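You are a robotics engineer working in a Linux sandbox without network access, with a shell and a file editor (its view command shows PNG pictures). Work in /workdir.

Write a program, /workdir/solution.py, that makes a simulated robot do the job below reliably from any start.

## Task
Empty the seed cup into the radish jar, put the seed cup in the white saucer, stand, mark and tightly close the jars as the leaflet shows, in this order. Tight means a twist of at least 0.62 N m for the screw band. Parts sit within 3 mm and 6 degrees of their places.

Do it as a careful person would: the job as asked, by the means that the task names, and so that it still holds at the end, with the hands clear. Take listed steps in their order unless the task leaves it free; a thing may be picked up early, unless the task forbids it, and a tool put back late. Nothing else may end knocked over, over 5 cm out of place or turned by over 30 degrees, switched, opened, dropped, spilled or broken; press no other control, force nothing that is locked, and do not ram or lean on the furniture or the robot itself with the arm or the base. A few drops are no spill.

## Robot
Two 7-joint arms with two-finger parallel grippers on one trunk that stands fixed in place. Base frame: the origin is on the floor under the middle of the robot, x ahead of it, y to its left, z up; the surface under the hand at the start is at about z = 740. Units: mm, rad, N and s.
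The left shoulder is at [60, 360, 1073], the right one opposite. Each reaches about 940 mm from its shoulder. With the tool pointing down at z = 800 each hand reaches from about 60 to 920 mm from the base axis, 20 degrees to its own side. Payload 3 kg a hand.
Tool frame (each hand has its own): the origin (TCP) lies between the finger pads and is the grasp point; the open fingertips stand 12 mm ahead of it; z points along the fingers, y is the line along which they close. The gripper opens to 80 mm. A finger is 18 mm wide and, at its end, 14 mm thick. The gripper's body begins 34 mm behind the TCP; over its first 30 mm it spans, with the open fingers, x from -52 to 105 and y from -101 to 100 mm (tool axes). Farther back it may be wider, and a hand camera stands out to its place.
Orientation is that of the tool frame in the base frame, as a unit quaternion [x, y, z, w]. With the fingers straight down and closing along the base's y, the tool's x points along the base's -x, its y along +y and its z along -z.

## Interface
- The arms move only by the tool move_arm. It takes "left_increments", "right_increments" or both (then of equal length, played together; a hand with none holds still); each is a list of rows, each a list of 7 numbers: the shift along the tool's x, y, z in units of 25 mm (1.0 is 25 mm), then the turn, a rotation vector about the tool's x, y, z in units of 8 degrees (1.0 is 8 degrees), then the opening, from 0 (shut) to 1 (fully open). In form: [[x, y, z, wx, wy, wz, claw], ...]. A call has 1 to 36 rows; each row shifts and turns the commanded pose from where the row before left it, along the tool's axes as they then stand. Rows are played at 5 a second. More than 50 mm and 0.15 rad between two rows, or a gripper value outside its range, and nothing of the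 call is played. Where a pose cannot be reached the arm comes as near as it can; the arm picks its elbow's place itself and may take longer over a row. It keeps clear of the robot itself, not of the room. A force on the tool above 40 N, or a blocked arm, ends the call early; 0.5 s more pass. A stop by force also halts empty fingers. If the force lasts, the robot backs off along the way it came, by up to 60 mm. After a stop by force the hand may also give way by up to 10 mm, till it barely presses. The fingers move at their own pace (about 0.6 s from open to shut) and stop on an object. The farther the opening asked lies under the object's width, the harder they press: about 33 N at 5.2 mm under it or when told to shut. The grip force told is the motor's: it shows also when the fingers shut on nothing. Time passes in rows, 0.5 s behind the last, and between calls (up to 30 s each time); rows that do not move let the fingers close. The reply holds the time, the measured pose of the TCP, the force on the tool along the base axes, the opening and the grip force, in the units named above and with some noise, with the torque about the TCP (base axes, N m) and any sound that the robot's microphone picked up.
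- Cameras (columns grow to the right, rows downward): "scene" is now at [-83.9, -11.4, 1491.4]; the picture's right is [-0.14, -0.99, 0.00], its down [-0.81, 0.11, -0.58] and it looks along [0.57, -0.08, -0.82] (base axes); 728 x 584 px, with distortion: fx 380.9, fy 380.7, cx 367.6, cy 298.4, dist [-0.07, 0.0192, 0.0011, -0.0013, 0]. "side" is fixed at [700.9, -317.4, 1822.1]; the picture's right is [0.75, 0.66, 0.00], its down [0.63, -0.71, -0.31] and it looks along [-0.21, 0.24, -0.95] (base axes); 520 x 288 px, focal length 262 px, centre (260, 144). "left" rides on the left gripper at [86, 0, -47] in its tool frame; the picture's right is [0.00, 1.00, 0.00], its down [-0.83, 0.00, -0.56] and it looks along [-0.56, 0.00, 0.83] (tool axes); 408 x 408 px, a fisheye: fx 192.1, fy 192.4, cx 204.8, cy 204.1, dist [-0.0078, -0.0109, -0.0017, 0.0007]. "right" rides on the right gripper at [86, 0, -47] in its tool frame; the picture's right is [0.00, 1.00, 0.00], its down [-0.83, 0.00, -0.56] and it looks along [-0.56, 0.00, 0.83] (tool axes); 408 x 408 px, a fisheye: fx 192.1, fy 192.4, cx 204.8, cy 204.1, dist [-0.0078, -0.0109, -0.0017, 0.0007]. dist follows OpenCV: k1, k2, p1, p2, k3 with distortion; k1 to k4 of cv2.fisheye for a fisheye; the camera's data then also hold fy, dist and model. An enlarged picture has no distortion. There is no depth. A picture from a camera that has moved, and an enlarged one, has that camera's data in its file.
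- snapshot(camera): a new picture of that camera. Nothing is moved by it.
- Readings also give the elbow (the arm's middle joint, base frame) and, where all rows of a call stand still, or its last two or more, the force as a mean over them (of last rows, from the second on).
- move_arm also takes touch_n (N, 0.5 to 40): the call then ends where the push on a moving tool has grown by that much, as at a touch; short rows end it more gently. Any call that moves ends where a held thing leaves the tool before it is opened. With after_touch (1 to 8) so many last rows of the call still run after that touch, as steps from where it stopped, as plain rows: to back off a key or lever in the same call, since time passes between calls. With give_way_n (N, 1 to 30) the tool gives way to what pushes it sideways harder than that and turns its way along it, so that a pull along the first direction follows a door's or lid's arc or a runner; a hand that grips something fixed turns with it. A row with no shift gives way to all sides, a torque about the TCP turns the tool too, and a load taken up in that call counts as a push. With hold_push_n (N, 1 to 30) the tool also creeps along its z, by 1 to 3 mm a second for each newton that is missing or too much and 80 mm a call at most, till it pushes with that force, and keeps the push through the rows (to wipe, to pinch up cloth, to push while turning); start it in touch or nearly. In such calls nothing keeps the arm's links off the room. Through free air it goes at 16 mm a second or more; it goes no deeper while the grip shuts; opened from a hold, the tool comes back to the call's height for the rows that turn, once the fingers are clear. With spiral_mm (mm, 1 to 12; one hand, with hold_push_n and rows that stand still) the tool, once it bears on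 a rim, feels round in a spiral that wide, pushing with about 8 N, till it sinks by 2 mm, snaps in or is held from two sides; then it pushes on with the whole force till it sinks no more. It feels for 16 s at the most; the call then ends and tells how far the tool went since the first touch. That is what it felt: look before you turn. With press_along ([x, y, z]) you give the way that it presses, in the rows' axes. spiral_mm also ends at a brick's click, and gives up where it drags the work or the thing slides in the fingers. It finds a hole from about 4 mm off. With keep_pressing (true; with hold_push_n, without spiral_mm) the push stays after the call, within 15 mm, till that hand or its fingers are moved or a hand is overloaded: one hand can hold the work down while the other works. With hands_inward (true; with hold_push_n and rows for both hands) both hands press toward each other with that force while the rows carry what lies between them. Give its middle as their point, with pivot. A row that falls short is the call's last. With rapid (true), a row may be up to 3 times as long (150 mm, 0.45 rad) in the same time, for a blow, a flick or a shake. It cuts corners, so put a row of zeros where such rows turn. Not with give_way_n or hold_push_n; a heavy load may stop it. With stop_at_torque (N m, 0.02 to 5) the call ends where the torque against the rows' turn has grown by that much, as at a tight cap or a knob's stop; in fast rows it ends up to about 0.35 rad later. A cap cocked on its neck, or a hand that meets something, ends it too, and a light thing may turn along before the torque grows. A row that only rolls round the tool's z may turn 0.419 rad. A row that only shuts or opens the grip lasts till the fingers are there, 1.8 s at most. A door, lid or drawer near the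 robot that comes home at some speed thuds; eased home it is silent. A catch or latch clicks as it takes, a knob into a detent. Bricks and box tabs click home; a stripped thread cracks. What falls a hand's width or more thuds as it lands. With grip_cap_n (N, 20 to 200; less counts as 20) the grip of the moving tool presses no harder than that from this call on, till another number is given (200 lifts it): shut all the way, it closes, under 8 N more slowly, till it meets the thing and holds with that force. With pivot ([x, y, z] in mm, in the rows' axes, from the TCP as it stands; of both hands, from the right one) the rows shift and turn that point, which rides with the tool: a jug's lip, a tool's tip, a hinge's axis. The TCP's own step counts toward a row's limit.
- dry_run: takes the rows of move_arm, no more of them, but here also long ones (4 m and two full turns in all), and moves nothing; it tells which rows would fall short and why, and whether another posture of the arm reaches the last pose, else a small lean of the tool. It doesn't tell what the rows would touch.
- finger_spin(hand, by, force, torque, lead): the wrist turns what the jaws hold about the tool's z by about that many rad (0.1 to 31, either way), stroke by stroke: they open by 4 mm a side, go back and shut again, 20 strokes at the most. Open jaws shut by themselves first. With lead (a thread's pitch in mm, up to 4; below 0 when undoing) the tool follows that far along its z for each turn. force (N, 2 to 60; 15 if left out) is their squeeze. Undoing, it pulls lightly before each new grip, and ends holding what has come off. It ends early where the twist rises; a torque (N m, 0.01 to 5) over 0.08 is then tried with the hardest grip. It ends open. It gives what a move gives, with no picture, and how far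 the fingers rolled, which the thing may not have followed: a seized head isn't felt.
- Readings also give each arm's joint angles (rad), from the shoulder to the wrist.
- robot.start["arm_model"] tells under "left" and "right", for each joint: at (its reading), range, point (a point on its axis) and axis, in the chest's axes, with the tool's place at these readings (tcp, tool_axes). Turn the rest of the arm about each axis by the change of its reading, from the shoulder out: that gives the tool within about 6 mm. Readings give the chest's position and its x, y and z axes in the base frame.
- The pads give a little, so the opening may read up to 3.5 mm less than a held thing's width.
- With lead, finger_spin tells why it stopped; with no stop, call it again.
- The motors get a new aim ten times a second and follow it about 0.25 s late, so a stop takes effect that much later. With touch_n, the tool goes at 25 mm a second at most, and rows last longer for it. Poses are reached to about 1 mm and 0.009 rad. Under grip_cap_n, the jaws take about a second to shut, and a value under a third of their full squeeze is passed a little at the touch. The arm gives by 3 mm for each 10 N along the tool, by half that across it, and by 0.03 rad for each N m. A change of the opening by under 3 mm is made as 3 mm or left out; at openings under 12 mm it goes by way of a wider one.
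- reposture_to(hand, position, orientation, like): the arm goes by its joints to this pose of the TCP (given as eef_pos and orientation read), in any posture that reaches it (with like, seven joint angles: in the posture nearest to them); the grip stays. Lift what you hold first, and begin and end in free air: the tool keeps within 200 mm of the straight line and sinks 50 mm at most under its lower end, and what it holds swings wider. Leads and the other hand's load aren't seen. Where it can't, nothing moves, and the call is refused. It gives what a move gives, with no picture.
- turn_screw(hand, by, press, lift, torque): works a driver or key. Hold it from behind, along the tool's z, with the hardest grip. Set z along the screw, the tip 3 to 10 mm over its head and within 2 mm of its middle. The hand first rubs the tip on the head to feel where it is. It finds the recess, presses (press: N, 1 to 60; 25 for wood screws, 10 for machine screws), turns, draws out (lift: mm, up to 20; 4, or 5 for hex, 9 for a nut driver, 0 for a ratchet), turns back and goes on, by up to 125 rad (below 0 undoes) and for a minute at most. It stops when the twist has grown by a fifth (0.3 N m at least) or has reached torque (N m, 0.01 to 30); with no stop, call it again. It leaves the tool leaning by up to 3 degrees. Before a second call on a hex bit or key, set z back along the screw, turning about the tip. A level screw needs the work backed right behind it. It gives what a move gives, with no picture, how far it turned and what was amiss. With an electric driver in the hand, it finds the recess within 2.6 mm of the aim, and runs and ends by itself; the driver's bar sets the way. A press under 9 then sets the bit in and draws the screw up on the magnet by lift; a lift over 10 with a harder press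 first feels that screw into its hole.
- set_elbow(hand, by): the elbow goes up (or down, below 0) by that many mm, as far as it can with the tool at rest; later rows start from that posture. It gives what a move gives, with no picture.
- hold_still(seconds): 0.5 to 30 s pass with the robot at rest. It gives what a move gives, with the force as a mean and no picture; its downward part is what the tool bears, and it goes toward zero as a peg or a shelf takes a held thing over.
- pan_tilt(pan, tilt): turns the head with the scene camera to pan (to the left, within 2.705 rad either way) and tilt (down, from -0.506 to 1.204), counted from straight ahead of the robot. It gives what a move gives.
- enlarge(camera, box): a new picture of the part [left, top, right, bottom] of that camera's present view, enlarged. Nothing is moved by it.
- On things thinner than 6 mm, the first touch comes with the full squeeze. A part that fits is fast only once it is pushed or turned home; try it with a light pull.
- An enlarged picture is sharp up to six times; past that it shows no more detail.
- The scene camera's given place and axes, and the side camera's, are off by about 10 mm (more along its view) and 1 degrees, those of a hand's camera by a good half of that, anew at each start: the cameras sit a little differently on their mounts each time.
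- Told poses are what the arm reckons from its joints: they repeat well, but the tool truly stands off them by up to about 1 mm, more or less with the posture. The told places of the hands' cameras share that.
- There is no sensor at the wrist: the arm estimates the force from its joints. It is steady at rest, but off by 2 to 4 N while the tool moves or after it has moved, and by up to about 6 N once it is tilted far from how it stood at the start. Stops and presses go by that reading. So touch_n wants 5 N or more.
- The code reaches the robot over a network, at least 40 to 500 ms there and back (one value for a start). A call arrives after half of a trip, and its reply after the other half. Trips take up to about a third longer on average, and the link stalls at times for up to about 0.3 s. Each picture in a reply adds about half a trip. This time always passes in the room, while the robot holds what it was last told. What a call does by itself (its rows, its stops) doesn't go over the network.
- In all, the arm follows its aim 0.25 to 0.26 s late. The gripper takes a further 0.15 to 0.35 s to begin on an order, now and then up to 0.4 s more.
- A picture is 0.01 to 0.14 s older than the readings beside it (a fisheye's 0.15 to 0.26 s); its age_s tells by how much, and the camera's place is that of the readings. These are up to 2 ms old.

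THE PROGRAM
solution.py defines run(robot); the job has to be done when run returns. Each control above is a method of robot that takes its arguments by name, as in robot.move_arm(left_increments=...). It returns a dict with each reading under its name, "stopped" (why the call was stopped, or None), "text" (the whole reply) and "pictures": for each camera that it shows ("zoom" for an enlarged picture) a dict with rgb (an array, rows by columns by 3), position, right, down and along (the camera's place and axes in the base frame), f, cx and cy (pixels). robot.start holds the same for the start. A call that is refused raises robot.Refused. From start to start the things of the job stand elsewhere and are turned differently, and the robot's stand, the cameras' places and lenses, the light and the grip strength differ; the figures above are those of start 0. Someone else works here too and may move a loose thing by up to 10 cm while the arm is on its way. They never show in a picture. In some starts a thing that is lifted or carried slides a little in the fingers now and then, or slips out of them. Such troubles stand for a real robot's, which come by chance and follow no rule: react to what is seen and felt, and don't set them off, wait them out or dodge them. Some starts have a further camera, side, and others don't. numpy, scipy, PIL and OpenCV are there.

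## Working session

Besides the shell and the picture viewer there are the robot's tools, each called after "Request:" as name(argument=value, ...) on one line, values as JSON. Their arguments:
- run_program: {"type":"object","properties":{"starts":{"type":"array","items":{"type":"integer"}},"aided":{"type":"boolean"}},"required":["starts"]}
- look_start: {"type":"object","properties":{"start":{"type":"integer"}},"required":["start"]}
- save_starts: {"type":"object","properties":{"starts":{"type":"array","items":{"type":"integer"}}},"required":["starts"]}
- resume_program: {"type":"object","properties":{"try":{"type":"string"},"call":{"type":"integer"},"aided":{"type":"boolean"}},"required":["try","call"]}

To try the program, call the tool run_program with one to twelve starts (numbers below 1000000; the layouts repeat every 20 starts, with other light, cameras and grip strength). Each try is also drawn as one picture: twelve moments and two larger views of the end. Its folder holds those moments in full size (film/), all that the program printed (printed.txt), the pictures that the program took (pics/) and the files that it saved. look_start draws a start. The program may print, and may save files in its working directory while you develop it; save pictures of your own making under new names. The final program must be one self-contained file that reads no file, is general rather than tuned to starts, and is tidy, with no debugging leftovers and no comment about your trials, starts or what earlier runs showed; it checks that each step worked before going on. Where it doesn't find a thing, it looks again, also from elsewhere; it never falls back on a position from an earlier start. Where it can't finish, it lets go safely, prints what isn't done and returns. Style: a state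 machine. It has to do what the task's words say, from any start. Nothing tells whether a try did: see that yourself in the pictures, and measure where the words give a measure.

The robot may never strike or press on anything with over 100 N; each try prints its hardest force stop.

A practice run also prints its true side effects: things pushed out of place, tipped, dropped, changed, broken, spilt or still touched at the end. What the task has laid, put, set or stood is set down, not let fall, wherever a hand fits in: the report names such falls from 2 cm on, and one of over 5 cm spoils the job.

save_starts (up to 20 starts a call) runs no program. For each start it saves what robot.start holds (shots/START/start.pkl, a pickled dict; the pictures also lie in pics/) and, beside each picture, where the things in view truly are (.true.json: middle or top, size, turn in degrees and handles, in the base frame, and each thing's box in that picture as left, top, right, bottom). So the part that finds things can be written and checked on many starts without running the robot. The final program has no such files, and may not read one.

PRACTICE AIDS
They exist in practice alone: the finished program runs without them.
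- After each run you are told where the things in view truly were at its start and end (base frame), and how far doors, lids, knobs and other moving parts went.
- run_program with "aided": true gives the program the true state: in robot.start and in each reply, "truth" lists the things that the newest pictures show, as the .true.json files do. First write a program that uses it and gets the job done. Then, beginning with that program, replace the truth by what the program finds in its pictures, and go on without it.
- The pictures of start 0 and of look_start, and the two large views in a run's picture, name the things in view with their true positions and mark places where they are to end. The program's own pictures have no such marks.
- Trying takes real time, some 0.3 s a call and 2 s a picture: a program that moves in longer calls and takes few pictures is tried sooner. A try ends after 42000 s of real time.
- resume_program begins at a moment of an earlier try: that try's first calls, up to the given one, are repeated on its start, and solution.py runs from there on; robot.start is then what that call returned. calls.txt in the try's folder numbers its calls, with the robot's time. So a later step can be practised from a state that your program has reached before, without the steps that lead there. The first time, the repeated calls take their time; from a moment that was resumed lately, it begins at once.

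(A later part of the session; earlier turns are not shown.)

```bash
cd /workdir && cat src/80_job.py
```

```text
# ---------------------------------------------------------------- the job

CUP_LEAN, MARKER_LEAN = -50.0, 34.0
# The cup's tilt, the height of its lip over the jar's rim, and how far the lip stays short of the jar's axis.
POUR = ((0, 46, 12), (22, 34, 11), (45, 22, 10), (62, 14, 10), (80, 8, 9), (105, 7, 7), (130, 6, 5))
SAUCER_FLOOR = 4.0
JAR_TOP = WELL_FLOOR + HEIGHT["jar"]
SCREEN_FOOT, BAND_LOOSE, BAND_HOME = JAR_TOP - 6, JAR_TOP - 5, JAR_TOP - 11
STROKE = 250.0  # how far the wrist turns a band in one go
STATION = pose((620, 0), 1085, 105)  # where one hand holds a jar's band while the other holds its body
READY = pose((670, 400), 1100, -75)  # from where that other hand comes
TIGHT, SURELY_TIGHT, AMPLY_TIGHT = 0.62, 0.75, 0.9  # N m
TRIES = 5


def marker_yaw(holder):
    """The yaw at which the right hand faces a marker, or the stand's slots."""
    return wrap(holder.turn - 60) + 60


class Job(Worker):
    """A state machine: each state does one step and checks it; after trouble it looks round and tries again."""

    def __init__(self, robot):
        super().__init__(robot)
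        self.band_offset = np.zeros(2)  # by how much the bands' seats lie beside their measured places

        def each(*steps):
            return [(name.format(seed), partial(action, seed)) for seed in SEEDS for name, action in steps]

        self.states = [("find the things", self.look_round),
                       ("set up the left camera", partial(self.calibrate, self.left)),
                       ("empty the seed cup into the radish jar", self.empty_cup),
                       ("put the seed cup in the saucer", self.set_cup),
                       ("set up the right camera", partial(self.calibrate, self.right)),
                       ("bring the stand within reach", self.ready_stand),
                       *each(("stand the {} jar", self.stand_jar)),
                       *each(("put a screen on the {} jar", self.fit_screen)),
                       *each(("put a band on the {} jar", self.fit_band)),
                       *each(("mark the {} jar", self.mark_jar)),
                       *each(("tighten the {} jar", self.tighten), ("stand the {} jar back", self.stand_jar)),
                       *each(("check the {} marker", self.mark_jar)),
                       ("check the seed cup", self.set_cup),
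                       ("take the hands away", self.park_both)]

    def run(self):
        state, failures = 0, 0
        while state < len(self.states) and failures < TRIES:
            name, action = self.states[state]
            try:
                if failures:
                    self.free_hands()
                    self.look_round()
                action()
                state, failures = state + 1, 0
            except (Trouble, self.robot.Refused) as trouble:
                print(f"Trying to {name}: {trouble}")
                failures += 1
        if failures:
            self.give_up()
            print("Not done: " + "; ".join(name for name, _ in self.states[state:]))
        else:
            print("Done.")

    def sits(self, hand, thing):
        """Whether a thing has been put in its place and is seen to stand there."""
        return thing.placed and self.locate(hand, thing)

    def leave(self, hand, xy, foot):
        """Lets go of the load at its last place, and checks that it sits there."""
        thing = hand.held
        thing.placed = True
        self.let_go(hand, xy, foot)
        if not self.sits(hand, thing):
            raise Trouble(f"the {thing} does not sit right")

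    # ------------------------------------------------------------ making room

    def shift(self, thing, helps):
        """Moves a jar or the cup to a free place at which the test holds; tells whether there is one."""
        hand, before = self.left, (thing.xy, thing.foot)
        if hand.held is not thing and not first(self.grasps(hand, thing, *self.postures(hand))):
            return False
        for xy in self.scene.free_places(thing):
            foot = self.scene.ground(xy, thing)
            thing.xy, thing.foot = xy, foot
            good = helps()
            thing.xy, thing.foot = before
            if good:
                self.fetch(hand, thing, *self.postures(hand))
                self.carry(hand, xy, foot, hand.yaws)
                self.let_go(hand, xy, foot)
                return True
        return False

    def clear_round(self, thing):
        """Moves the nearest jar away from a thing."""
        def distance(jar):
            return np.linalg.norm(jar.xy - thing.xy)

        for jar in sorted(self.scene.jars.values(), key=distance):
            if jar is not thing and not jar.placed and distance(jar) < 170 and self.shift(jar, lambda: distance(jar) > 190):
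                return
        raise Trouble(f"there is no way to make room at the {thing}")

    # ------------------------------------------------------------ the seed cup

    def pours(self, hand, **options):
        """Ways that tip the cup over the radish jar, with its lip close over the mouth.

        While the cup is still nearly upright the hand may swing round it, to stay within reach.
        """
        jar, goals = self.scene.jars["radish"], []
        last, swings = (grid.ravel() for grid in np.meshgrid(hand.yaws, [0, 45, -45, 90, -90]))
        for tip, over, before in POUR:
            yaws = last + swings * max(1 - tip / 45, 0)
            lip = RADIUS["cup"] * heading(-tip) + (HEIGHT["cup"] - GRIP["cup"][0]) * heading(90 - tip)
            goals.append(pose(jar.xy + (before + lip[0]) * heading(yaws), jar.top + over - lip[1], yaws, CUP_LEAN + tip))
        return self.options(hand, *goals, without=[jar, self.scene.cup], opening=GRIP["cup"][1], height=CARRY + 15,
                            cost=abs(swings) / 90, **options)

    def cup_pick(self, to_pour=True):
        """A way to grip the cup from the side, from which it can then be poured."""
        hand = self.left
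        for pick in islice(self.grasps(hand, self.scene.cup, hand.yaws, CUP_LEAN), 3):
            if not to_pour or first(self.pours(hand, after=pick)):
                return pick
        return None

    def take_cup(self):
        hand, cup, jar = self.left, self.scene.cup, self.scene.jars["radish"]
        for _ in range(4):
            if self.cup_pick():
                self.locate(hand, jar)
                self.locate(hand, cup)
                self.look_round()
                for thing in (jar, cup):
                    if not thing.measured:
                        self.locate(hand, thing)
            pick = self.cup_pick()
            if pick:
                return self.take(hand, cup, pick[0])
            if self.cup_pick(to_pour=False):
                self.shift(jar, self.cup_pick) or self.clear_round(jar)
            else:
                self.shift(cup, partial(self.cup_pick, to_pour=False)) or self.clear_round(cup)
        raise Trouble("there is no room to take the cup for pouring")

    def seed_left(self, hand):
        """The share of the upright cup's floor that shows dark specks."""
        middle, foot = hand.at[:2], hand.at[2] - hand.hang
        chart = Closeup(hand.look_at(middle, foot + HEIGHT["cup"], 30), middle, 20, 0.25)
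        red = cv2.GaussianBlur(chart.layer(foot + 2)[..., 0], (0, 0), 1.0)
        specks = cv2.morphologyEx(red, cv2.MORPH_BLACKHAT, np.ones((13, 13), np.uint8))
        return np.mean(specks[chart.near(middle, 12)] > 0.3)

    def check_cup(self, hand):
        """Makes sure that the cup's rim is where the grip should hold it."""
        rim = hand.at[2] - hand.hang + HEIGHT["cup"]
        score, xy, _, height = self.sight(hand, "cup", hand.at[:2], rim)
        if score < CLEAR_SCORE or np.linalg.norm(xy - hand.at[:2]) > 4.5 or abs(height - rim) > HEIGHT_DOUBT["cup"]:
            raise Trouble("the cup has slid in the fingers")

    def empty_cup(self):
        hand, jar = self.left, self.scene.jars["radish"]
        if hand.held is not self.scene.cup:
            self.take_cup()
        way = self.plan(hand, "pour", self.pours)
        hand.go(*way[1:4], step=20, turn=5)
        hand.rest(2)
        score, xy, _, _ = self.sight(hand, "jar", jar.xy, jar.top)
        if score < CLEAR_SCORE / 2 or np.linalg.norm(xy - jar.xy) > 5:
            raise Trouble("the radish jar is not under the cup")
        for _ in range(3):
            self.check_cup(hand)
            hand.go(*way[4:6], turn=5)
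            hand.go(*way[6:], turn=1.5)
            hand.rest(8)
            hand.go(*way[-2:2:-1], turn=7)
            hand.rest(2)
            if self.seed_left(hand) < 0.03:
                return
        raise Trouble("seed is left in the cup")

    def cup_in_saucer(self):
        hand, saucer, cup = self.left, self.scene.saucer, self.scene.cup
        if not self.sits(hand, cup):
            return False
        score, middle, _, _ = self.sight(hand, "saucer", cup.xy, saucer.top, within=15.0)
        return score > CLEAR_SCORE and np.linalg.norm(cup.xy - middle) < 2.3

    def set_cup(self):
        hand, saucer, cup = self.left, self.scene.saucer, self.scene.cup
        if self.cup_in_saucer():
            return

        def reachable(lean):
            return first(self.seats(hand, saucer.xy, saucer.foot + SAUCER_FLOOR, hand.yaws, lean, hang=GRIP["cup"][0],
                                    without=[cup], opening=GRIP["cup"][1] + SPARE))

        def from_above():
            return first(self.grasps(hand, cup, hand.yaws))

        if not hand.held and not from_above():
            self.fetch(hand, cup, hand.yaws, CUP_LEAN)
        if hand.held and not reachable(hand.origin[4]):
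            self.shift(cup, from_above)
        while not hand.held and not reachable(0.0):
            self.clear_round(saucer)
        self.fetch(hand, cup, hand.yaws)
        self.locate(hand, saucer)
        self.carry(hand, saucer.xy, saucer.foot + SAUCER_FLOOR, hand.yaws, onto=saucer)
        cup.placed = saucer.placed = True
        self.let_go(hand, saucer.xy, saucer.foot + SAUCER_FLOOR)
        if not self.cup_in_saucer():
            raise Trouble("the cup is not in the middle of the saucer")

    # ------------------------------------------------------------ the stand and the jars

    def locate_stand(self, hand):
        """Measures the stand's place, and makes sure on which side of the wells its slots are."""
        stand = self.scene.stand
        self.hover(hand, stand.xy, STAND_TOP + 100)
        view, within = hand.look_at(stand.xy, STAND_TOP, 160), 15 + 2 * self.scene.doubt(stand)
        fits = [Closeup(view, middle, 180, 0.8).fit(STAND_TOP, STAND_VIEW, turn, within)
                for middle, turn in ((stand.xy, stand.turn), (stand.spot(28, 0), stand.turn + 180))]
        score, xy, turn, _ = max(fits, key=lambda fit: fit[0])
        if score < 0.5:
            raise Trouble("the stand is not seen where it was")
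        stand.turn = wrap(turn)
        self.scene.correct(stand, xy)

    def workable(self, stand):
        """Whether both hands can do their work with the stand in this place and the jars in it."""
        scene, hand = self.scene, self.right
        wells = np.array([stand.well(seed) for seed in SEEDS])
        if max(arm.stretch(pose(wells, JAR_TOP, 0)).max() for arm in (self.left.arm, hand.arm)) > 692:
            return False
        blocks = scene.blocks(scene.stand, *scene.parts) + stand.blocks()
        spins = pose(wells[:, None], JAR_TOP - 8, np.arange(0, 360, 30))
        if hand_room(spins, hand_shape(70), blocks).min() < 12:
            return False
        blocks += [(*well, 0, 0, 0, RADIUS["jar"], BAND_HOME + HEIGHT["band"]) for well in wells]
        hang, _, opening, _ = GRIP["marker"]
        picks = np.array([pose(marker.xy, marker.foot + hang, marker.turn, MARKER_LEAN) for marker in scene.markers.values()])
        if hand_room(picks, hand_shape(opening + 16), blocks).min() < 8:
            return False
        ways = routes(hand.home, [pose(stand.slot(seed), WELL_FLOOR + hang, marker_yaw(stand), MARKER_LEAN) for seed in SEEDS])
        return any(len(list(rank_ways(hand.arm, posture, ways, 0.0, hand_shape(opening), blocks, 7.0, 0.22))) == len(ways)
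                   for posture in (ELBOW_UP, ELBOW_OUT))

    def stand_places(self):
        """Free places for the stand at which it can be worked on, the nearest first."""
        scene, stand = self.scene, self.scene.stand
        spots = lattice(np.arange(520, 760, 15.0), np.arange(-90, 106, 15.0), np.arange(-90, 91, 15.0))
        cost = np.linalg.norm(spots[:, :2] - stand.xy, axis=1) + abs(wrap(spots[:, 2] - stand.turn)) + abs(spots[:, 2]) / 2
        for x, y, turn in spots[np.argsort(cost)]:
            edge = laid(box(*STAND_HALF), (x, y), turn)[0][::8]
            if scene.free(np.vstack([edge, edge / 2 + (x / 2, y / 2)]), stand).min() > 14:
                place = Thing("stand", (x, y), turn)
                if self.workable(place):
                    yield place

    def stand_moves(self):
        """Hands, their ways to the web between two wells and on, and the places at which that leaves the stand."""
        stand = self.scene.stand
        hang, _, opening, _ = GRIP["stand"]
        for place in islice(self.stand_places(), 12):
            for hand, left in product(self.hands, (43, -43)):
                for pick in self.grasps(hand, stand, stand.turn + np.arange(-360, 361, 180), xy=stand.spot(14, left)):
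                    yaw = pick[0][-1, 3] + wrap(place.turn - stand.turn)
                    for way, _ in self.seats(hand, place.spot(14, left), TABLE, yaw, hang=hang, after=pick,
                                             without=[stand], opening=opening):
                        yield hand, pick[0], way, place

    def ready_stand(self):
        stand = self.scene.stand
        self.locate_stand(self.right if stand.xy[1] < -30 else self.left)
        if self.workable(stand):
            return
        self.look_round()
        for jar in sorted(self.scene.jars.values(), key=lambda jar: jar.xy[1]):
            if jar.xy[1] < 200 and not first(self.stand_places()):
                self.shift(jar, lambda: jar.xy[1] > 250)
        move = first(self.stand_moves())
        if not move:
            raise Trouble("there is no way to bring the stand within reach")
        hand, pick, way, place = move
        self.take(hand, stand, pick)
        self.approach(hand, way)
        self.lower(hand, way)
        stand.turn = place.turn
        self.let_go(hand, place.xy, TABLE)
        self.locate_stand(hand)
        if np.linalg.norm(stand.xy - place.xy) > 6 or abs(stand.turn - place.turn) > 3:
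            raise Trouble("the stand has not come to its place")

    def stand_jar(self, seed):
        stand, jar = self.scene.stand, self.scene.jars[seed]
        hand = self.left if jar.kind == "jar" else self.right
        jar.placed = not hand.held and jar.foot == WELL_FLOOR and np.linalg.norm(jar.xy - stand.well(seed)) < 20
        if self.sits(hand, jar):
            return
        if not stand.measured:
            self.ready_stand()
        self.fetch(hand, jar, *self.postures(hand))
        xy, _, _ = self.measure(hand, "well", stand.well(seed), STAND_TOP, within=12)
        self.carry(hand, xy, WELL_FLOOR, hand.yaws, play=1.8, depth=WELL_DEPTH)
        stand.placed = True
        self.leave(hand, xy, WELL_FLOOR)

    # ------------------------------------------------------------ screens, bands and markers

    def fit_screen(self, seed):
        hand, jar, screen = self.right, self.scene.jars[seed], self.scene.screens[seed]
        if self.sits(hand, screen):
            return
        self.fetch(hand, screen, hand.yaws)
        self.locate(hand, jar)
        self.carry(hand, jar.xy, SCREEN_FOOT, hand.yaws, slack=4.0, play=1.2, depth=JAR_TOP - SCREEN_FOOT)
        self.leave(hand, jar.xy, SCREEN_FOOT)

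    @staticmethod
    def stroke(hand, band):
        """Turns the gripped band on under a light push and winds the hand back; tells whether it has come down."""
        hand.roll(5, rate=1, hold_push_n=9)
        before = hand.at[2]
        hand.roll(STROKE - 5, hold_push_n=9)
        after = hand.at[2]
        band.foot = max(after + 0.5 - GRIP["band"][0], BAND_HOME)
        hand.jaws(GRIP["band"][2])
        hand.go(at_height(hand.goal, band.top + 27), step=15)
        hand.roll(-STROKE)
        return before - after > 0.8

    def fit_band(self, seed):
        """Sets a band on and turns it down its thread until the jar turns along."""
        hand, screen, band = self.right, self.scene.screens[seed], self.scene.bands[seed]
        wound = bearing(screen.xy - hand.arm.points[1, :2]) + 180
        if band.placed:
            self.locate(hand, band, wound)
            hand.opening = GRIP["band"][2]
            self.approach(hand, self.plan(hand, "the band", self.grasps, band, wound))
        else:
            self.fetch(hand, band, hand.yaws)
            self.locate(hand, screen, wound)
            self.carry(hand, screen.xy + self.band_offset, BAND_LOOSE, wound, slack=3.0, play=1.0,
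                       depth=screen.top - BAND_LOOSE)
            self.band_offset += 0.6 * (hand.at[:2] - screen.xy - self.band_offset)
            hand.unload().rests_at(hand.at[:2], BAND_LOOSE)
            band.placed = True
            self.stroke(hand, band)
        for _ in range(4):
            hand.trim(pose(band.xy, band.top + 22, wound))
            hand.go(pose(band.xy, band.foot + GRIP["band"][0], wound), step=5, touch_n=8)
            hand.jaws(0, grip_cap_n=200)
            self.check_gap(hand, GRIP["band"][1], band)
            if not self.stroke(hand, band):
                break
        band.foot = BAND_HOME
        if not self.locate(hand, band, wound):
            raise Trouble("the band is not down on the jar")
        self.scene.close(seed)

    def mark_jar(self, seed):
        hand, stand, marker = self.right, self.scene.stand, self.scene.markers[seed]
        if self.sits(hand, marker):
            return
        xy = marker.xy
        if np.linalg.norm(xy - stand.slot(seed)) > 20:
            xy, _, _ = self.measure(hand, "slot", stand.slot(seed), STAND_TOP, stand.turn, within=8)
        self.fetch(hand, marker, np.array([0.0, 180.0]), MARKER_LEAN)
        self.carry(hand, xy, WELL_FLOOR, marker_yaw(stand), play=1.2, depth=WELL_DEPTH, margin=2.0)
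        marker.turn = stand.turn
        self.leave(hand, xy, WELL_FLOOR)

    # ------------------------------------------------------------ tightening

    def twist(self):
        """Twists the band against the other hand's hold, and gives the greatest twist that both hands felt."""
        top, holder = self.right, self.left

        def felt():
            holder.read(top.reply)
            return (top.moment[2] - holder.moment[2]) / 2

        top.rest()
        slack, greatest = felt(), 0.0
        for _ in range(30):
            top.roll(2)
            greatest = max(greatest, felt() - slack)
            if greatest > AMPLY_TIGHT:
                break
        return greatest

    def hold_and_twist(self):
        """Holds the jar at the station with the left hand while the right one twists, with new grips if need be."""
        top, holder = self.right, self.left
        along = heading(STATION[3] + 180)
        hold = pose(STATION[:2] - 4 * along, STATION[2] - 88, STATION[3] - 180, 90)
        before = hold - [*(90 * along), 0, 0, 0]
        holder.opening = 80
        holder.go(READY, before, step=48, turn=8.3)
        try:
            holder.trim(hold - [*(45 * along), 0, 0, 0])
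            if holder.move(hold, step=5, touch_n=8):
                raise Trouble("something is in the way of the fingers at the jar")
            holder.jaws(0, grip_cap_n=200)
            holder.rest()
            self.check_gap(holder, 56.5, "jar")
            greatest = self.twist()
            for _ in range(4):
                if greatest > SURELY_TIGHT:
                    break
                top.jaws(GRIP["band"][2])
                top.trim(STATION)
                top.jaws(0)
                greatest = max(greatest, self.twist())
            return greatest
        finally:
            top.jaws(0)
            holder.jaws(80)
            holder.go(before, step=25)
            holder.go(READY, step=48, turn=8.3)

    def tighten(self, seed):
        """Lifts the jar by its band and twists that tight."""
        hand, jar = self.right, self.scene.jars[seed]
        self.fetch(hand, jar, hand.yaws, cost=abs(hand.yaws - STATION[3]) / 60)
        self.travel(hand, self.plan(hand, "the other hand", self.options, STATION)[1:])
        hand.trim(STATION)
        self.check_gap(hand, hand.width, jar)
        twist = self.hold_and_twist()
        if twist < TIGHT:
            raise Trouble(f"the twist was only {twist:.2f} N m")
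        print(f"The {seed} jar's band took {twist:.2f} N m.")

    # ------------------------------------------------------------ trouble

    def free_hands(self):
        """Forgets a load that is lost, puts back one that is held, and opens the fingers."""
        for hand in self.hands:
            hand.rest()
            if hand.held and abs(hand.gap - hand.width) > 3:
                hand.unload().measured = False
            if hand.held:
                self.put_back(hand)
            elif hand.opening == 0:
                hand.jaws(min(hand.gap + SPARE, 80))

    def set_down(self, hand):
        """Lowers a load where it came from till it touches, and lets go."""
        if hand.held:
            self.travel(hand, routes(hand.goal, hand.origin, height=CARRY + hand.hang)[0, 1:3])
            hand.move(at_height(hand.origin, hand.origin[2] - 10), step=4, touch_n=7)
            self.let_go(hand, hand.held.xy, hand.held.foot)

    def give_up(self):
        for action in (self.free_hands, *(partial(self.set_down, hand) for hand in self.hands), self.park_both):
            try:
                action()
            except (Trouble, self.robot.Refused) as trouble:
                print(f"Trying to let go: {trouble}")


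def run(robot):
    Job(robot).run()
```

```bash
cd /workdir && cat build.py dev/edit.py dev/log.py dev/res.py dev/fake.py dev/ff.sh dev/views.py; nproc; free -g
```

```text
import sys, glob
parts = [open(f).read() for f in sorted(glob.glob('/workdir/src/*.py'))] + [open(f).read() for f in sys.argv[1:]]
open('/workdir/solution.py', 'w').write(''.join(parts).rstrip('\n') + '\n')
def sub(f, a, b, n=1):
    f={'H':'10_head','A':'20_arm','T':'30_things','S':'40_see','P':'50_plan','C':'60_scene','W':'70_work','J':'80_job'}.get(f) and '/workdir/src/'+{'H':'10_head','A':'20_arm','T':'30_things','S':'40_see','P':'50_plan','C':'60_scene','W':'70_work','J':'80_job'}[f]+'.py' or f
    s=open(f).read(); assert s.count(a)>=1, (f,a)
    if n==1: assert s.count(a)==1,(f,a,s.count(a))
    open(f,'w').write(s.replace(a,b))


# ================= dev only
import builtins, pickle
LOG = open("log.txt", "w")
def print(*a, **k):
    builtins.print(*a, file=LOG, flush=True)
    if str(a[0]).startswith(("Try", "Done", "Not done")): builtins.print(*[str(x)[:160] for x in a])
np.set_printoptions(precision=1, suppress=True, linewidth=200)
NAMES = {"jar": "jar", "cup": "seed cup", "saucer": "saucer", "screen": "screen", "band": "screw band", "marker": "marker", "stand": "stand", "well": None, "slot": None, "label": "jar", "closed jar": "screw band"}
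PEEK = True


class Spy:
    def __init__(self, robot):
        self._r, self.truth, self.t, self.n = robot, robot.start.get("truth") or [], 0, 0
        self.start, self.Refused, self.pic = robot.start, robot.Refused, None

    def __getattr__(self, name):
        def call(**kw):
            reply = getattr(self._r, name)(**kw)
            self.n += 1
            self.t = reply.get("t", self.t)
            if reply.get("pictures"):
                self.truth, self.pic = reply.get("truth") or [], reply["pictures"].get("zoom")
            for l in reply["text"].split("\n"):
                if "sound" in l.lower() or "heard" in l.lower(): print(f"   [{self.n}] {l[:150]}")
            if reply.get("stopped") and "as was asked" not in str(reply["stopped"]): print(f"   [{self.n}] stopped: {reply['stopped'][:200]}")
            return reply
        return call

    def true(self, kind, xy):
        c = [t for t in self.truth if NAMES[kind] and t["name"].endswith(NAMES[kind])]
        if not c: return None
        t = min(c, key=lambda t: np.linalg.norm(np.array((t.get("centre") or t["top"])[:2]) - xy))
        return np.array(t.get("centre") or t["top"], float), t.get("tilt"), t.get("yaw"), t.get("foot_top_z")


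class LogJob(Job):
    def say(self, *a): print(f"[{self.robot.n} {self.robot.t:.0f}s]", *a, flush=True)

    def keep(self, tag, hand, **more):
        with open("views.pkl", "ab") as f:
            pickle.dump(dict(tag=tag, n=self.robot.n, pic=self.robot.pic, at=hand.at, axes=hand.axes, mount=hand.mount, goal=hand.goal, hang=hand.hang, origin=hand.origin, truth=self.robot.truth, **more), f)

    def peek(self, hand, what):
        if not PEEK or "truth" not in self.robot.start or hand.held.kind == "stand": return
        hand.look_at(hand.at[:2], hand.at[2] - (15 if hand.held.kind == "marker" else 0), 42)
        t = self.robot.true(hand.held.kind, hand.at[:2])
        self.keep(what, hand, kind=hand.held.kind, true=t)
        if t:
            d = t[0] - hand.at; own = heading(np.array([hand.goal[3], hand.goal[3] + 90])) @ d[:2]
            self.say("  ", what, hand.held, "yaw", round(hand.goal[3]), "own", own, "dz", round(d[2], 1), "tilt", t[1], "gap", hand.gap, "grip", hand.reply[hand.name + "_finger_force"])

    def sight(self, hand, kind, xy, z, turn=None, within=8.0):
        out = super().sight(hand, kind, xy, z, turn, within)
        t = self.robot.true(kind, out[1])
        cam = hand.at + hand.axes @ hand.lens_at
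        self.say("  sight", kind, f"h {cam[2] - z:.0f} aside {np.linalg.norm(cam[:2] - xy):.0f} score {out[0]:.2f}", out[1], "moved", out[1] - xy, "dz", round(out[3] - z, 1), "err", None if t is None else out[1] - t[0][:2], "tilt", t and t[1])
        self.keep("sight", hand, kind=kind, xy=xy, z=z, turn=turn, within=within, true=t)
        return out

    def calibrate(self, hand):
        super().calibrate(hand); self.say("  mount", hand.mount.round(2).tolist())

    def take(self, hand, thing, way):
        super().take(hand, thing, way); self.peek(hand, "took")

    def lower(self, hand, way, slack=SLIDE, play=None):
        self.peek(hand, "over"); move = hand.move
        def spy(*a, **k):
            r = move(*a, **k)
            if k.get("touch_n"): self.say("   landed", hand.at - way[-1, :3], "" if r else "no stop")
            return r
        hand.move = spy
        try: super().lower(hand, way, slack, play)
        finally: del hand.move

    def seed_left(self, hand):
        r = super().seed_left(hand); self.say("  seed left", r); self.keep("seed", hand); return r

    def stroke(self, hand, band):
        f = band.foot; r = Job.stroke(hand, band); self.say("  stroke", round(f, 1), round(band.foot, 1), r); return r

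    def twist(self):
        top, hold, roll, seq = self.right, self.left, self.right.roll, []
        def spy(*a, **k):
            r = roll(*a, **k); seq.append((top.moment[2], -top.reply["left_moment"][2])); return r
        top.roll = spy
        try: r = super().twist()
        finally: del top.roll
        self.say("  twist", round(r, 2), "grip", top.reply["right_finger_force"], top.reply["left_finger_force"], " ".join(f"{10 * a:.0f}/{10 * b:.0f}" for a, b in seq))
        return r

    def overlook(self, hand):
        self.say("  overlook", hand.name); return super().overlook(hand)


def run(robot):
    job = LogJob(Spy(robot))
    def logged(name, f):
        def g(): job.say(name); f()
        return g
    job.states = [(a, logged(a, b)) for a, b in job.states]
    job.run()
    job.say("end")


# ================= dev only: resumed experiments
import pickle, builtins
np.set_printoptions(precision=2, suppress=True, linewidth=200)
class Resumed:
    def __init__(self, robot, layout):
        self._r, self.Refused = robot, robot.Refused
        base = pickle.load(open(f'/workdir/shots/{layout}/start.pkl', 'rb'))
        now = dict(robot.hold_still(seconds=0.5))
        pics = {h: robot.snapshot(camera=h)["pictures"][h] for h in ("left", "right")}
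        self.start = {**base, **now, "pictures": pics, "arm_model": base["arm_model"]}
    def __getattr__(self, name): return getattr(self._r, name)
def truth(robot, hand, kind):
    r = robot.snapshot(camera=hand.name)
    c = [t for t in r.get("truth", []) if t["name"].endswith(kind)]
    if not c: return None
    t = min(c, key=lambda t: np.linalg.norm(np.array((t.get("centre") or t["top"])[:2]) - hand.at[:2]))
    return {k: v for k, v in t.items() if k not in ("size", "name", "box")}

def restore(robot, layout, calibrate=("right",), cls=None):
    """a Job whose belief is taken from the truth (aided resume)"""
    robot = Resumed(robot, layout); job = (cls or Job)(robot); sc = job.scene
    for h in job.hands:
        h.goal[3] = bearing(h.at[:2] - h.arm.points[1, :2]) - 60 * h.side; h.sync()
        j7 = h.joints[6]; best = None
        for k in (-360, 0, 360):
            g = h.goal + [0, 0, 0, k, 0]; e = np.abs(h.arm.follow(ELBOW_UP, subdivide(np.array([[h.home, g]]), 25, 8))[0][0, -1] - h.joints).max()
            if best is None or e < best[0]: best = (e, g)
        h.goal = best[1]
    job.park_both(); views = sc.head_views(); sc.survey(views, sc.fixtures + [sc.stand], True)
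    T = robot.snapshot(camera="scene")["truth"]
    def get(name): return [t for t in T if t["name"] == name and "centre" in t]
    def put(thing, t, placed):
        thing.rests_at(t["centre"][:2], t["foot_top_z"][0]); thing.placed = placed
        if thing not in sc.known: sc.known.append(thing)
    t = get("wooden jar stand")[0]; put(sc.stand, t, True); sc.stand.turn = wrap(t["yaw"] + 90); sc.stand.foot = TABLE
    t = get("seed cup")[0]; put(sc.cup, t, True); sc.saucer.rests_at(t["centre"][:2], sc.cup.foot - 4); sc.saucer.placed = True; sc.known.append(sc.saucer)
    for seed in SEEDS:
        t = get(seed + " jar")[0]; put(sc.jars[seed], t, np.linalg.norm(t["centre"][:2] - sc.stand.well(seed)) < 8)
        t = get(seed + " marker")[0]; put(sc.markers[seed], t, np.linalg.norm(t["centre"][:2] - sc.stand.slot(seed)) < 8); sc.markers[seed].turn = sc.stand.turn if sc.markers[seed].placed else sc.boards[1].turn
    for name, group in (("sprouting screen", sc.screens), ("screw band", sc.bands)):
        left = get(name); todo = []
        for seed in SEEDS:
            t = [t for t in left if np.linalg.norm(t["centre"][:2] - sc.jars[seed].xy) < 6]
            if t: put(group[seed], t[0], True); left.remove(t[0])
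            else: todo.append(seed)
        for seed, t in zip(todo, left): put(group[seed], t, False)
    for seed in SEEDS:
        if sc.bands[seed].placed: sc.close(seed)
    for name in calibrate: job.calibrate(getattr(job, name))
    return job
"""Kinematic stand-in: checks planning only. usage: fake.py layouts [jitter seed]"""
import sys, pickle, time, io, contextlib; sys.path.insert(0,'/workdir')
import solution as S
from solution import *
LAY = pickle.load(open('/workdir/dev/lay.pkl','rb'))
class Fake:
    class Refused(Exception): pass
    def __init__(s, n):
        s.start = pickle.load(open(f'/workdir/shots/{n}/start.pkl','rb')); s.t = 0; s.calls = 0; s.spare = 9; s.tw = 0
        s.arm = {h: Arm(s.start, h) for h in ('left','right')}; s.q = {h: np.array(s.start[h+'_joint angles']) for h in s.arm}
        s.cmd = {h: (np.array(s.start[h+'_eef_pos']), Rotation.from_quat(s.start[h+'_orientation']).as_matrix()) for h in s.arm}; s.gap = dict(left=80., right=80.); s.width = {}
    def reply(s):
        r = dict(stopped=None, text=''); s.calls += 1
        for h in s.arm:
            p, R = s.cmd[h]; r.update({h+'_eef_pos': p, h+'_orientation': Rotation.from_matrix(R).as_quat(), h+'_joint angles': s.q[h], h+'_contact_force': [0,0,0], h+'_moment': [0,0,s.tw*(1 if h=='right' else -1)], h+'_finger_gap': s.gap[h]})
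        return r
    def move_arm(s, left_increments=None, right_increments=None, **kw):
        for h, rows in (('left', left_increments), ('right', right_increments)):
            if not rows: continue
            assert len(rows) <= 36; p, R = s.cmd[h]; P = []
            for r in rows:
                r = np.array(r); a = np.linalg.norm(r[3:6])*np.radians(8)
                assert np.linalg.norm(r[:3])*25 <= 50 and (a <= 0.15 or (a <= 0.419 and not r[[0,1,2,3,4]].any())), r
                p = p + R @ r[:3]*25; R = R @ Rotation.from_rotvec(r[3:6]*8, degrees=True).as_matrix()
                P.append([*p, bearing(R[:,1])-90, np.degrees(np.arctan2(-R[2,0], -R[2,2]))])
                if s.gap['left'] == 56.5: s.tw += r[5]*0.15
            tr, _, miss = s.arm[h].follow(s.q[h], np.array([P])); s.q[h] = tr[0,-1]; s.cmd[h] = (p, R); s.t += len(rows)*0.2+0.7
            sp = np.minimum(tr-s.arm[h].limits[:,0], s.arm[h].limits[:,1]-tr)
            if sp.min() < 0.08 or miss.max() > 12: print('   LIMIT', s.state, h, np.round(P[-1]), sp.min((0,1)).round(2), miss.max().round())
            s.gap[h] = rows[-1][6]*80 if rows[-1][6] else (56.5 if P[-1][4] > 88 else s.width[h])

        return s.reply()
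    def reposture_to(s, hand, position, orientation, like):
        s.cmd[hand] = (np.array(position), Rotation.from_quat(orientation).as_matrix()); R = s.cmd[hand][1]
        s.q[hand] = s.arm[hand].follow(np.array(like), np.array([[[*position, bearing(R[:,1])-90, 0]]*5]))[0][0,-1]; s.t += 2; return s.reply()
    def hold_still(s, seconds): s.t += seconds; return s.reply()
def jitter(L, seed):
    import copy; L = copy.deepcopy(L); rng = np.random.default_rng(seed)
    items = [(L,'cup',20), (L,'saucer',47)] + [(L['jars'],k,29) for k in SEEDS] + [(L['screens'],k,25) for k in range(3)] + [(L['bands'],k,28) for k in range(3)]
    for d, k, r in [items[i] for i in rng.permutation(len(items))[:6]]:
        for _ in range(50):
            xy = np.array(d[k]) + rng.uniform(30,100)*heading(rng.uniform(0,360)); st = Thing('stand', *L['stand']); ok = room(lifted(xy[None], 741), st.blocks() + Thing('leaflet', *L['leaflet']).blocks()[:1] + Thing('band board', *L['band board']).blocks()[-1:]).min() > r+12
            ok &= all(np.linalg.norm(xy-e[j]) > r+q+12 for e, j, q in items if (e is not d or j != k)) and xy[0] > L['band board'][0][0]-165
            for b in ('jar board', 'band board'):
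                o = (abs(Thing(b, *L[b]).own(xy)) - BOARD_HALF).max(); ok &= abs(o) > r-2
            if ok: d[k] = xy; break
    return L
class FakeJob(Job):
    def look_round(s):
        s.park_both(); sc, L = s.scene, s.L
        if sc.known: return
        for t in sc.fixtures + [sc.stand]: t.xy, t.turn = np.array(L[t.kind][0], float), L[t.kind][1]; sc.known.append(t)
        for t, xy in [(sc.saucer, L['saucer']), (sc.cup, L['cup'])] + [x for k, n in enumerate(SEEDS) for x in ((sc.jars[n], L['jars'][n]), (sc.markers[n], L['markers'][n]), (sc.screens[n], L['screens'][k]), (sc.bands[n], L['bands'][k]))]:
            t.xy = np.array(xy, float); t.foot = sc.ground(t.xy, t); t.turn = L['band board'][1] if t.kind == 'marker' else 0.; sc.known.append(t)
    def calibrate(s, hand): pass
    def sight(s, hand, kind, xy, z, turn=None, within=8.): return 1, xy, turn, z
    def seed_left(s, hand): return 0
    def locate_stand(s, hand): s.hover(hand, s.scene.stand.xy, STAND_TOP+100); s.scene.stand.measured = True
    def lower(s, hand, way, slack=0, play=None): hand.go(way[-1])
    def take(s, hand, thing, way):
        s.robot.width[hand.name] = GRIP[thing.kind][1]; s.notes.append(f'{thing}:{way[-1,3]:.0f}' + (f'/{way[-1,4]:.0f}' if way[-1,4] else '')); super().take(hand, thing, way)
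def trial(n, seed=None):
    r = Fake(n); j = FakeJob(r); j.L = LAY[n] if seed is None else jitter(LAY[n], seed*100+n); j.notes = []; t0 = time.time()
    def wrapped(name, f):
        def g(): r.state = name; f()
        return g
    j.states = [(a, wrapped(a, b)) for a, b in j.states]
    out = io.StringIO()
    with contextlib.redirect_stdout(out): j.run()
    lines = [l[:130] for l in dict.fromkeys(out.getvalue().split('\n')) if l.startswith(('Try', 'Done', '   LIMIT'))]; lines = lines[:1] + lines[1:][-1:]
    st = j.scene.stand; print(n, f'{r.t:.0f}s {r.calls} calls cpu {time.time()-t0:.0f}', 'stand', j.L['stand'], '->', st.xy.round(), round(st.turn), j.notes[:-15], *lines, flush=True)
if __name__ == '__main__':
    for n in eval(sys.argv[1]): trial(n, int(sys.argv[2]) if len(sys.argv) > 2 else None)
def diag(arm, joints, ways, costs, shape, blocks, margin=5):
    poses = subdivide(ways, 25, 8); track, links, miss = arm.follow(joints, poses)
    sp = np.minimum(track - arm.limits[:, 0], arm.limits[:, 1] - track).min(1); f = lambda v: ' '.join(f'{x:4.0f}' for x in v)
    forearm = links[:, :, :1] + np.linspace(0, 0.6, 4)[:, None] * np.diff(links, axis=2); forearm = forearm[..., None, :] + 60 * np.vstack([np.eye(3), -np.eye(3)])
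    for k, v in dict(yaw=ways[:,-1,3], stretch=arm.stretch(ways).max(1), clear=hand_room(poses[:,5:], shape, blocks).min(1), spare=100*sp.min(1), which=sp.argmin(1)+1, miss=miss.max(1), jump=100*np.abs(np.diff(track, axis=1)).max((1, 2)), arm=room(forearm, blocks).min((1,2,3))).items(): print(f'{k:8}', f(v))
    print(); return iter([])
def setup(n, seed=None):
    r = Fake(n); j = FakeJob(r); j.L = LAY[n] if seed is None else jitter(LAY[n], seed*100+n); j.notes = []; r.state = ''; j.look_round(); return j
cd /workdir; python3 build.py
(OMP_NUM_THREADS=1 python3 dev/fake.py "range(0,20,2)" $1 > /tmp/a.txt 2>&1 & OMP_NUM_THREADS=1 python3 dev/fake.py "range(1,20,2)" $1 > /tmp/b.txt 2>&1; wait; cat /tmp/a.txt /tmp/b.txt | cut -c1-360)
import pickle, glob, numpy as np, cv2
def views(run):
    out=[]
    with open(f'/workdir/runs/{run}/views.pkl','rb') as f:
        while True:
            try: out.append(pickle.load(f))
            except EOFError: return out
def sheet(items, name, cols, size=240):
    tiles=[]
    for label,rgb in items:
        t=cv2.resize(np.ascontiguousarray(rgb[...,::-1]),(size,size),interpolation=cv2.INTER_AREA)
        cv2.putText(t,label,(3,14),0,0.45,(0,0,0),3); cv2.putText(t,label,(3,14),0,0.45,(255,255,255),1); tiles.append(t)
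    while len(tiles)%cols: tiles.append(np.zeros_like(tiles[0]))
    cv2.imwrite(f'/workdir/pics/{name}.png',np.vstack([np.hstack(tiles[k:k+cols]) for k in range(0,len(tiles),cols)]))
2
               total        used        free      shared  buff/cache   available
Mem:               3           0           3           0           0           3
Swap:              0           0           0
```

```bash
cd /workdir && ls /tmp/src_v4 2>/dev/null; mkdir -p bak && cp -r src bak/src_v4 && ls runs/036_start7*; cat dev/e8.py; cat dev/e10.py; cat dev/bands.py
```

```text
10_head.py
20_arm.py
30_things.py
40_see.py
50_plan.py
60_scene.py
70_work.py
80_job.py
runs/036_start70:
calls.txt
film.png
log.txt
printed.txt
solution.py
views.pkl

runs/036_start71:
calls.txt
film.png
log.txt
printed.txt
solution.py
views.pkl

runs/036_start72:
calls.txt
film.png
log.txt
printed.txt
solution.py
views.pkl

runs/036_start73:
calls.txt
film.png
log.txt
printed.txt
solution.py
views.pkl

runs/036_start74:
calls.txt
film.png
log.txt
printed.txt
solution.py
views.pkl

runs/036_start75:
calls.txt
film.png
log.txt
printed.txt
solution.py

runs/036_start76:
calls.txt
film.png
log.txt
printed.txt
solution.py
views.pkl

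runs/036_start77:
calls.txt
film.png
log.txt
printed.txt
solution.py
views.pkl

runs/036_start78:
calls.txt
film.png
log.txt
printed.txt
solution.py

runs/036_start79:
calls.txt
film.png
log.txt
printed.txt
solution.py
views.pkl

BAND_BORE = 25.5
HOOK = ((-25, 31, 4), (-25, 31, -9), (-25, 23.5, -9), (-12, 23.5, -9), (0, 24.5, -9), (0, 25.5, -9))
def hook(hand, xy, top, yaw):
    lean, out, over = np.array(HOOK, float).T
    c, s = heading(lean).T
    return pose(xy + (out - hand.hang * s - BAND_BORE * c)[:, None] * heading(yaw), top + over + hand.hang * c - BAND_BORE * s, yaw, lean)
def run(robot):
    job = restore(robot, 0); sc = job.scene; hand = job.right; robot = job.robot
    screen, band = sc.screens["radish"], sc.bands["radish"]
    wound = bearing(screen.xy - hand.arm.points[1, :2]) + 180
    job.fetch(hand, band, hand.yaws)
    def state():
        T = robot.snapshot(camera="right")["truth"]; out = []
        for name in ("radish jar", "sprouting screen", "screw band"):
            t = min([t for t in T if t["name"] == name], key=lambda t: np.linalg.norm(t["centre"][:2] - screen.xy))
            out.append(f'{name[-4:]} {np.array(t["centre"]) - [*screen.xy, 0]} t{t.get("tilt")}')
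        return " ".join(out)
    np.set_printoptions(precision=1)
    for k, err in enumerate([(0, 0), (3, 0), (-3, 0), (0, 3), (0, -3), (2.5, 2.5), (-2.5, -2.5), (2.5, -2.5), (-2.5, 2.5), (0, 4.5), (4.5, 0), (-4.5, 0)]):
        if k % 3 == 0: job.locate(hand, screen, wound)
        xy = screen.xy + np.array(err) @ heading(np.array([wound, wound + 90]))
        way = job.plan(hand, "x", job.seats, xy + 7 * heading(wound + 90), screen.top, wound, depth=2.0) if k % 3 == 0 else None
        if way is not None: job.approach(hand, way)
        else: hand.trim(pose(xy + 7 * heading(wound + 90), screen.top + hand.hang + 7, wound))
        hand.move(at_height(hand.goal, screen.top + hand.hang - 7), step=1.2, touch_n=5.5)
        hand.hang = hand.at[2] - screen.top
        hand.go(at_height(hand.goal, hand.goal[2] + 6), step=5)
        path = hook(hand, xy, screen.top, wound)
        hand.trim(path[0])
        r = hand.move(*path[1:], step=1.5, turn=2.0, touch_n=8)
        mid = (hand.goal.copy(), hand.force.copy(), state())
        hand.move(at_height(hand.goal, BAND_LOOSE + hand.hang - 7), step=1.2, touch_n=5.5)
        print(err, f"hang {hand.hang:.1f}", r and r[:20], "lean", round(mid[0][4]), mid[1], mid[2], "| over", round(hand.at[2] - hand.hang - BAND_LOOSE, 1), flush=True)
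        hand.go(at_height(hand.goal, screen.top + hand.hang + 8), step=3)
        print("      after", state(), flush=True)

def run(robot):
    np.set_printoptions(precision=2)
    def show(tag, r):
        s = robot.snapshot(camera="left"); T = s["truth"]
        js = [(t["name"][-4:], t["centre"], t["tilt"], t["yaw"]) for t in T if "centre" in t and t["centre"][2] > 900 and t["name"][-3:] in ("jar", "and")]
        print(tag, "R", np.array(r["right_eef_pos"]), r["right_finger_gap"], r["right_finger_force"], np.array(r["right_contact_force"]), r["right_moment"][2], "L", r["left_finger_gap"], np.array(r["left_contact_force"]), r["left_moment"][2], js, r["stopped"], flush=True)
    show("start", robot.start)
    robot.enlarge(camera="scene", box=[250, 100, 500, 330])
    for k in range(7):
        show(k, robot.move_arm(right_increments=[[0, 0, 0, 0, 0, 0.25, 0]]))
    robot.enlarge(camera="scene", box=[250, 100, 500, 330]); robot.snapshot(camera="right")
    show("shut", robot.move_arm(right_increments=[[0, 0, 0, 0, 0, 0, 0]]))
    show("open", robot.move_arm(left_increments=[[0, 0, 0, 0, 0, 0, 1]]))
import sys,glob,re
for run in sorted(sum([glob.glob(f'/workdir/runs/{p}_start*') for p in sys.argv[1:]],[])):
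    state='';seq=[];pre=''
    def flush():
        global seq,pre
        if seq: print(run[-11:],state[14:20],len(seq),pre,' '.join(f'{z:.0f}' for z in seq))
        seq=[];pre=''
    for l in open(run+'/log.txt'):
        m=re.match(r'\[\d+ \d+s\] (\S.*)',l)
        if m or l.startswith('Try'): flush(); state=m.group(1) if m else ''; continue
        if 'put a band' in state:
            if 'landed' in l: seq.append(float(re.search(r'landed \[(.*)\]',l).group(1).split()[2]))
            if ' over ' in l: pre+=l.split('band',1)[1].split('gap')[0]
            if 'sight screen' in l and 'err [' in l: pre+=' serr '+l.split('err')[1].strip()
```

View /workdir/start0/pics/000_scene.png

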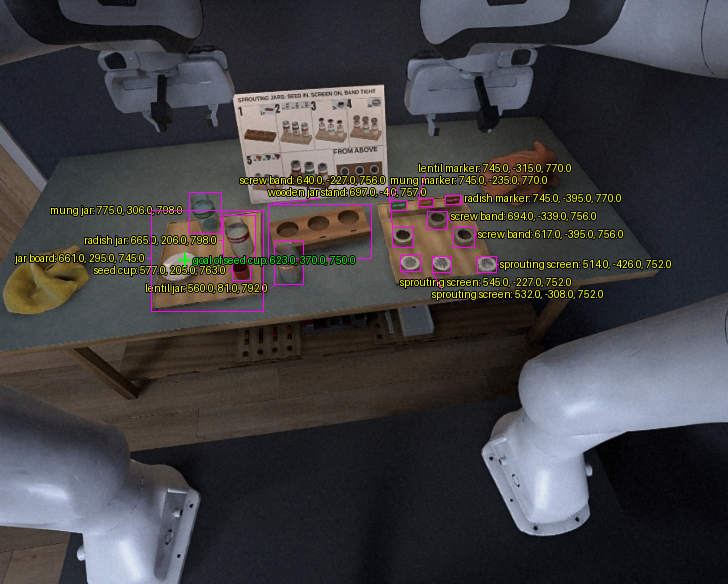

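```bash
cd /workdir && for r in runs/015_* runs/019_* runs/020_* runs/034_* runs/036_*; do echo "== $r: $(grep -c . $r/log.txt 2>/dev/null)"; grep -h -E "^(Trying|Done|Not done)" $r/log.txt 2>/dev/null | cut -c1-130 | uniq -c | head -7; done 2>&1 | grep -v "^$" | cut -c1-150
```

```text
== runs/015_start40: 135
      1 Done.
== runs/015_start41: 136
      1 Trying to stand the mung jar: the left fingers are 0 mm apart, not on the mung jar
      1 Done.
== runs/015_start43: 82
      1 Trying to put a band on the mung jar: the band stops 8 mm over its seat
      4 Trying to start the mung jar's band: the fingers are not on the band
      1 Not done: start the mung jar's band; start the lentil jar's band; mark the radish jar; mark the mung jar; mark the lentil jar; tig
== runs/015_start44: 145
      1 Trying to tighten the lentil jar: the fingers are not on the jar
      3 Trying to tighten the lentil jar: the right fingers are 48 mm apart, not on the band
      1 Not done: tighten the lentil jar; take the hands away
== runs/019_start45: 66
      5 Trying to empty the seed cup into the radish jar: seed is left in the cup
      1 Not done: empty the seed cup into the radish jar; put the seed cup in the saucer; set up the right camera; bring the stand within 
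== runs/019_start46: 240
      1 Trying to put the seed cup in the saucer: the cup is not in the middle of the saucer
      1 Trying to bring the stand within reach: the left hand was stopped in row 5 (left hand): the held thing left the tool; the commande
      1 Trying to stand the radish jar: the left hand was stopped in row 5 (left hand): the held thing left the tool; the commanded pose i
      1 Trying to put a band on the lentil jar: the band stops 10 mm over its seat
      1 Trying to put a band on the lentil jar: the right hand was stopped in row 14 (right hand): the held thing left the tool; the comma
      1 Done.
== runs/019_start47: 210
      2 Trying to empty the seed cup into the radish jar: seed is left in the cup
      1 Trying to bring the stand within reach: the stand stops 5 mm over its seat
      1 Trying to put a band on the lentil jar: the right hand was stopped in row 9 (right hand): the held thing left the tool; the comman
      1 Done.
== runs/019_start48: 94
      1 Trying to bring the stand within reach: the stand is not within reach yet
      1 Trying to stand the mung jar: the left hand was stopped in row 1 (left hand): the held thing left the tool; the commanded pose is 
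      4 Trying to stand the mung jar: the mung jar has moved
      1 Not done: stand the mung jar; stand the lentil jar; put a screen on the radish jar; put a screen on the mung jar; put a screen on 
== runs/020_start49: 160
      1 Trying to put a screen on the radish jar: no screen is seen where it was
      1 Trying to put a band on the radish jar: the band stops 12 mm over its seat
      5 Trying to mark the radish jar: no slot is seen where it was
      1 Not done: mark the radish jar; mark the mung jar; mark the lentil jar; tighten the radish jar; stand the radish jar back; tighten 
== runs/020_start50: 183
      1 Done.
== runs/020_start51: 187
      1 Trying to put a band on the radish jar: no band is seen where it was
      1 Done.
== runs/020_start52: 209
      1 Trying to put a band on the radish jar: the band stops 12 mm over its seat
      1 Done.
== runs/020_start53: 117
      1 Trying to bring the stand within reach: the left hand was stopped in row 4 (left hand): the held thing left the tool; the commande
      1 Trying to bring the stand within reach: the left hand was stopped in row 5 (left hand): the held thing left the tool; the commande
      1 Trying to put a band on the radish jar: the right hand was stopped in row 4 (right hand): the force on the tool changed by as much
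      4 Trying to put a band on the radish jar: the right fingers are 0 mm apart, not on the band
      1 Not done: put a band on the radish jar; put a band on the mung jar; put a band on the lentil jar; mark the radish jar; mark the mu
== runs/020_start54: 221
      1 Trying to put the seed cup in the saucer: the cup is not in the middle of the saucer
      1 Done.
== runs/034_start55: 186
      1 Done.
== runs/034_start56: 210
      1 Trying to put the seed cup in the saucer: the cup is not in the middle of the saucer
      1 Trying to put a band on the lentil jar: no band is seen where it was
      1 Done.
== runs/034_start57: 231
      1 Trying to put a band on the radish jar: the band stops 11 mm over its seat
      1 Done.
== runs/034_start58: 186
      1 Trying to put a band on the lentil jar: the right hand was stopped in row 6 (right hand): the held thing left the tool; the comman
      1 Done.
== runs/034_start59: 183
      1 Trying to tighten the mung jar: the right hand was stopped in row 4 (right hand): the held thing left the tool; the commanded pose
      1 Done.
== runs/034_start65: 190
      1 Trying to put a band on the lentil jar: no band is seen where it was
      1 Done.
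== runs/034_start68: 189
      1 Trying to empty the seed cup into the radish jar: no jar is seen where it was
      1 Done.
== runs/034_start69: 46
      1 Trying to bring the stand within reach: the left hand was stopped in row 7 (left hand): the held thing left the tool; the commande
      1 Trying to stand the radish jar: the left hand was stopped in row 3 (left hand): the held thing left the tool; the commanded pose i
      4 Trying to stand the radish jar: no jar is seen where it was
      1 Not done: stand the radish jar; stand the mung jar; stand the lentil jar; put a screen on the radish jar; put a screen on the mung
== runs/036_start70: 73
      1 Trying to put a screen on the radish jar: the right hand was stopped in row 17 (right hand): the held thing left the tool; the com
      5 Trying to put a screen on the lentil jar: the right hand has no free way to the screen
      1 Not done: put a screen on the lentil jar; put a band on the radish jar; put a band on the mung jar; put a band on the lentil jar; 
== runs/036_start71: 185
      1 Trying to put a screen on the radish jar: no screen is seen where it was
      1 Trying to put a band on the radish jar: the band stops 11 mm over its seat
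      1 Trying to mark the lentil jar: the lentil marker does not sit right
      1 Trying to mark the lentil jar: the lentil marker stops 21 mm over its seat
      1 Trying to mark the lentil jar: the right hand was stopped in row 2 (right hand): the held thing left the tool; the commanded pose 
      1 Trying to mark the lentil jar: the right fingers are 0 mm apart, not on the lentil marker
      1 Trying to mark the lentil jar: the right hand was stopped in row 2 (right hand): the held thing left the tool; the commanded pose 
== runs/036_start72: 208
      1 Trying to put a screen on the mung jar: no screen is seen where it was
      1 Trying to check the lentil marker: the right hand was stopped in row 22 (right hand): the force on the tool changed by as much as 
      1 Trying to check the lentil marker: the right hand was stopped in row 1 (right hand): the held thing left the tool; the commanded p
      1 Trying to check the lentil marker: the right hand was stopped in row 22 (right hand): the force on the tool changed by as much as 
      1 Trying to check the lentil marker: the right hand was stopped in row 1 (right hand): the held thing left the tool; the commanded p
      1 Trying to check the lentil marker: the right hand was stopped in row 22 (right hand): the force on the tool changed by as much as 
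      1 Not done: check the lentil marker; check the seed cup; take the hands away
== runs/036_start73: 178
      1 Done.
== runs/036_start74: 129
      1 Trying to stand the radish jar back: the right fingers are 0 mm apart, not on the radish closed jar
      4 Trying to stand the radish jar back: the right hand has no free way to the radish closed jar
      1 Not done: stand the radish jar back; tighten the mung jar; stand the mung jar back; tighten the lentil jar; stand the lentil jar b
== runs/036_start75: 218
      1 Trying to empty the seed cup into the radish jar: no jar is seen where it was
      1 Trying to put the seed cup in the saucer: the cup is not in the middle of the saucer
      2 Trying to put a band on the lentil jar: the band stops 11 mm over its seat
      1 Done.
== runs/036_start76: 168
      1 Done.
== runs/036_start77: 190
      1 Trying to stand the lentil jar: no jar is seen where it was
      1 Trying to put a band on the mung jar: the band stops 12 mm over its seat
      1 Done.
== runs/036_start78: 206
      1 Trying to stand the mung jar: the left hand was stopped in row 4 (left hand): the held thing left the tool; the commanded pose is 
      1 Trying to put a screen on the lentil jar: no screen is seen where it was
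      1 Trying to put a band on the mung jar: the band stops 4 mm over its seat
      1 Done.
== runs/036_start79: 156
      1 Trying to mark the radish jar: the right hand was stopped in row 4 (right hand): the held thing left the tool; the commanded pose 
      1 Done.
== runs/036_start80: 200
      1 Trying to stand the radish jar: the left hand was stopped in row 1 (left hand): the held thing left the tool; the commanded pose i
      2 Trying to put a band on the radish jar: the band stops 13 mm over its seat
      1 Done.
== runs/036_start81: 139
      1 Trying to put a band on the mung jar: the band stops 13 mm over its seat
      1 Trying to put a band on the mung jar: the right hand was stopped in row 8 (right hand): the held thing left the tool; the commande
      3 Trying to put a band on the mung jar: no screen is seen where it was
      1 Not done: put a band on the mung jar; put a band on the lentil jar; mark the radish jar; mark the mung jar; mark the lentil jar; t
```

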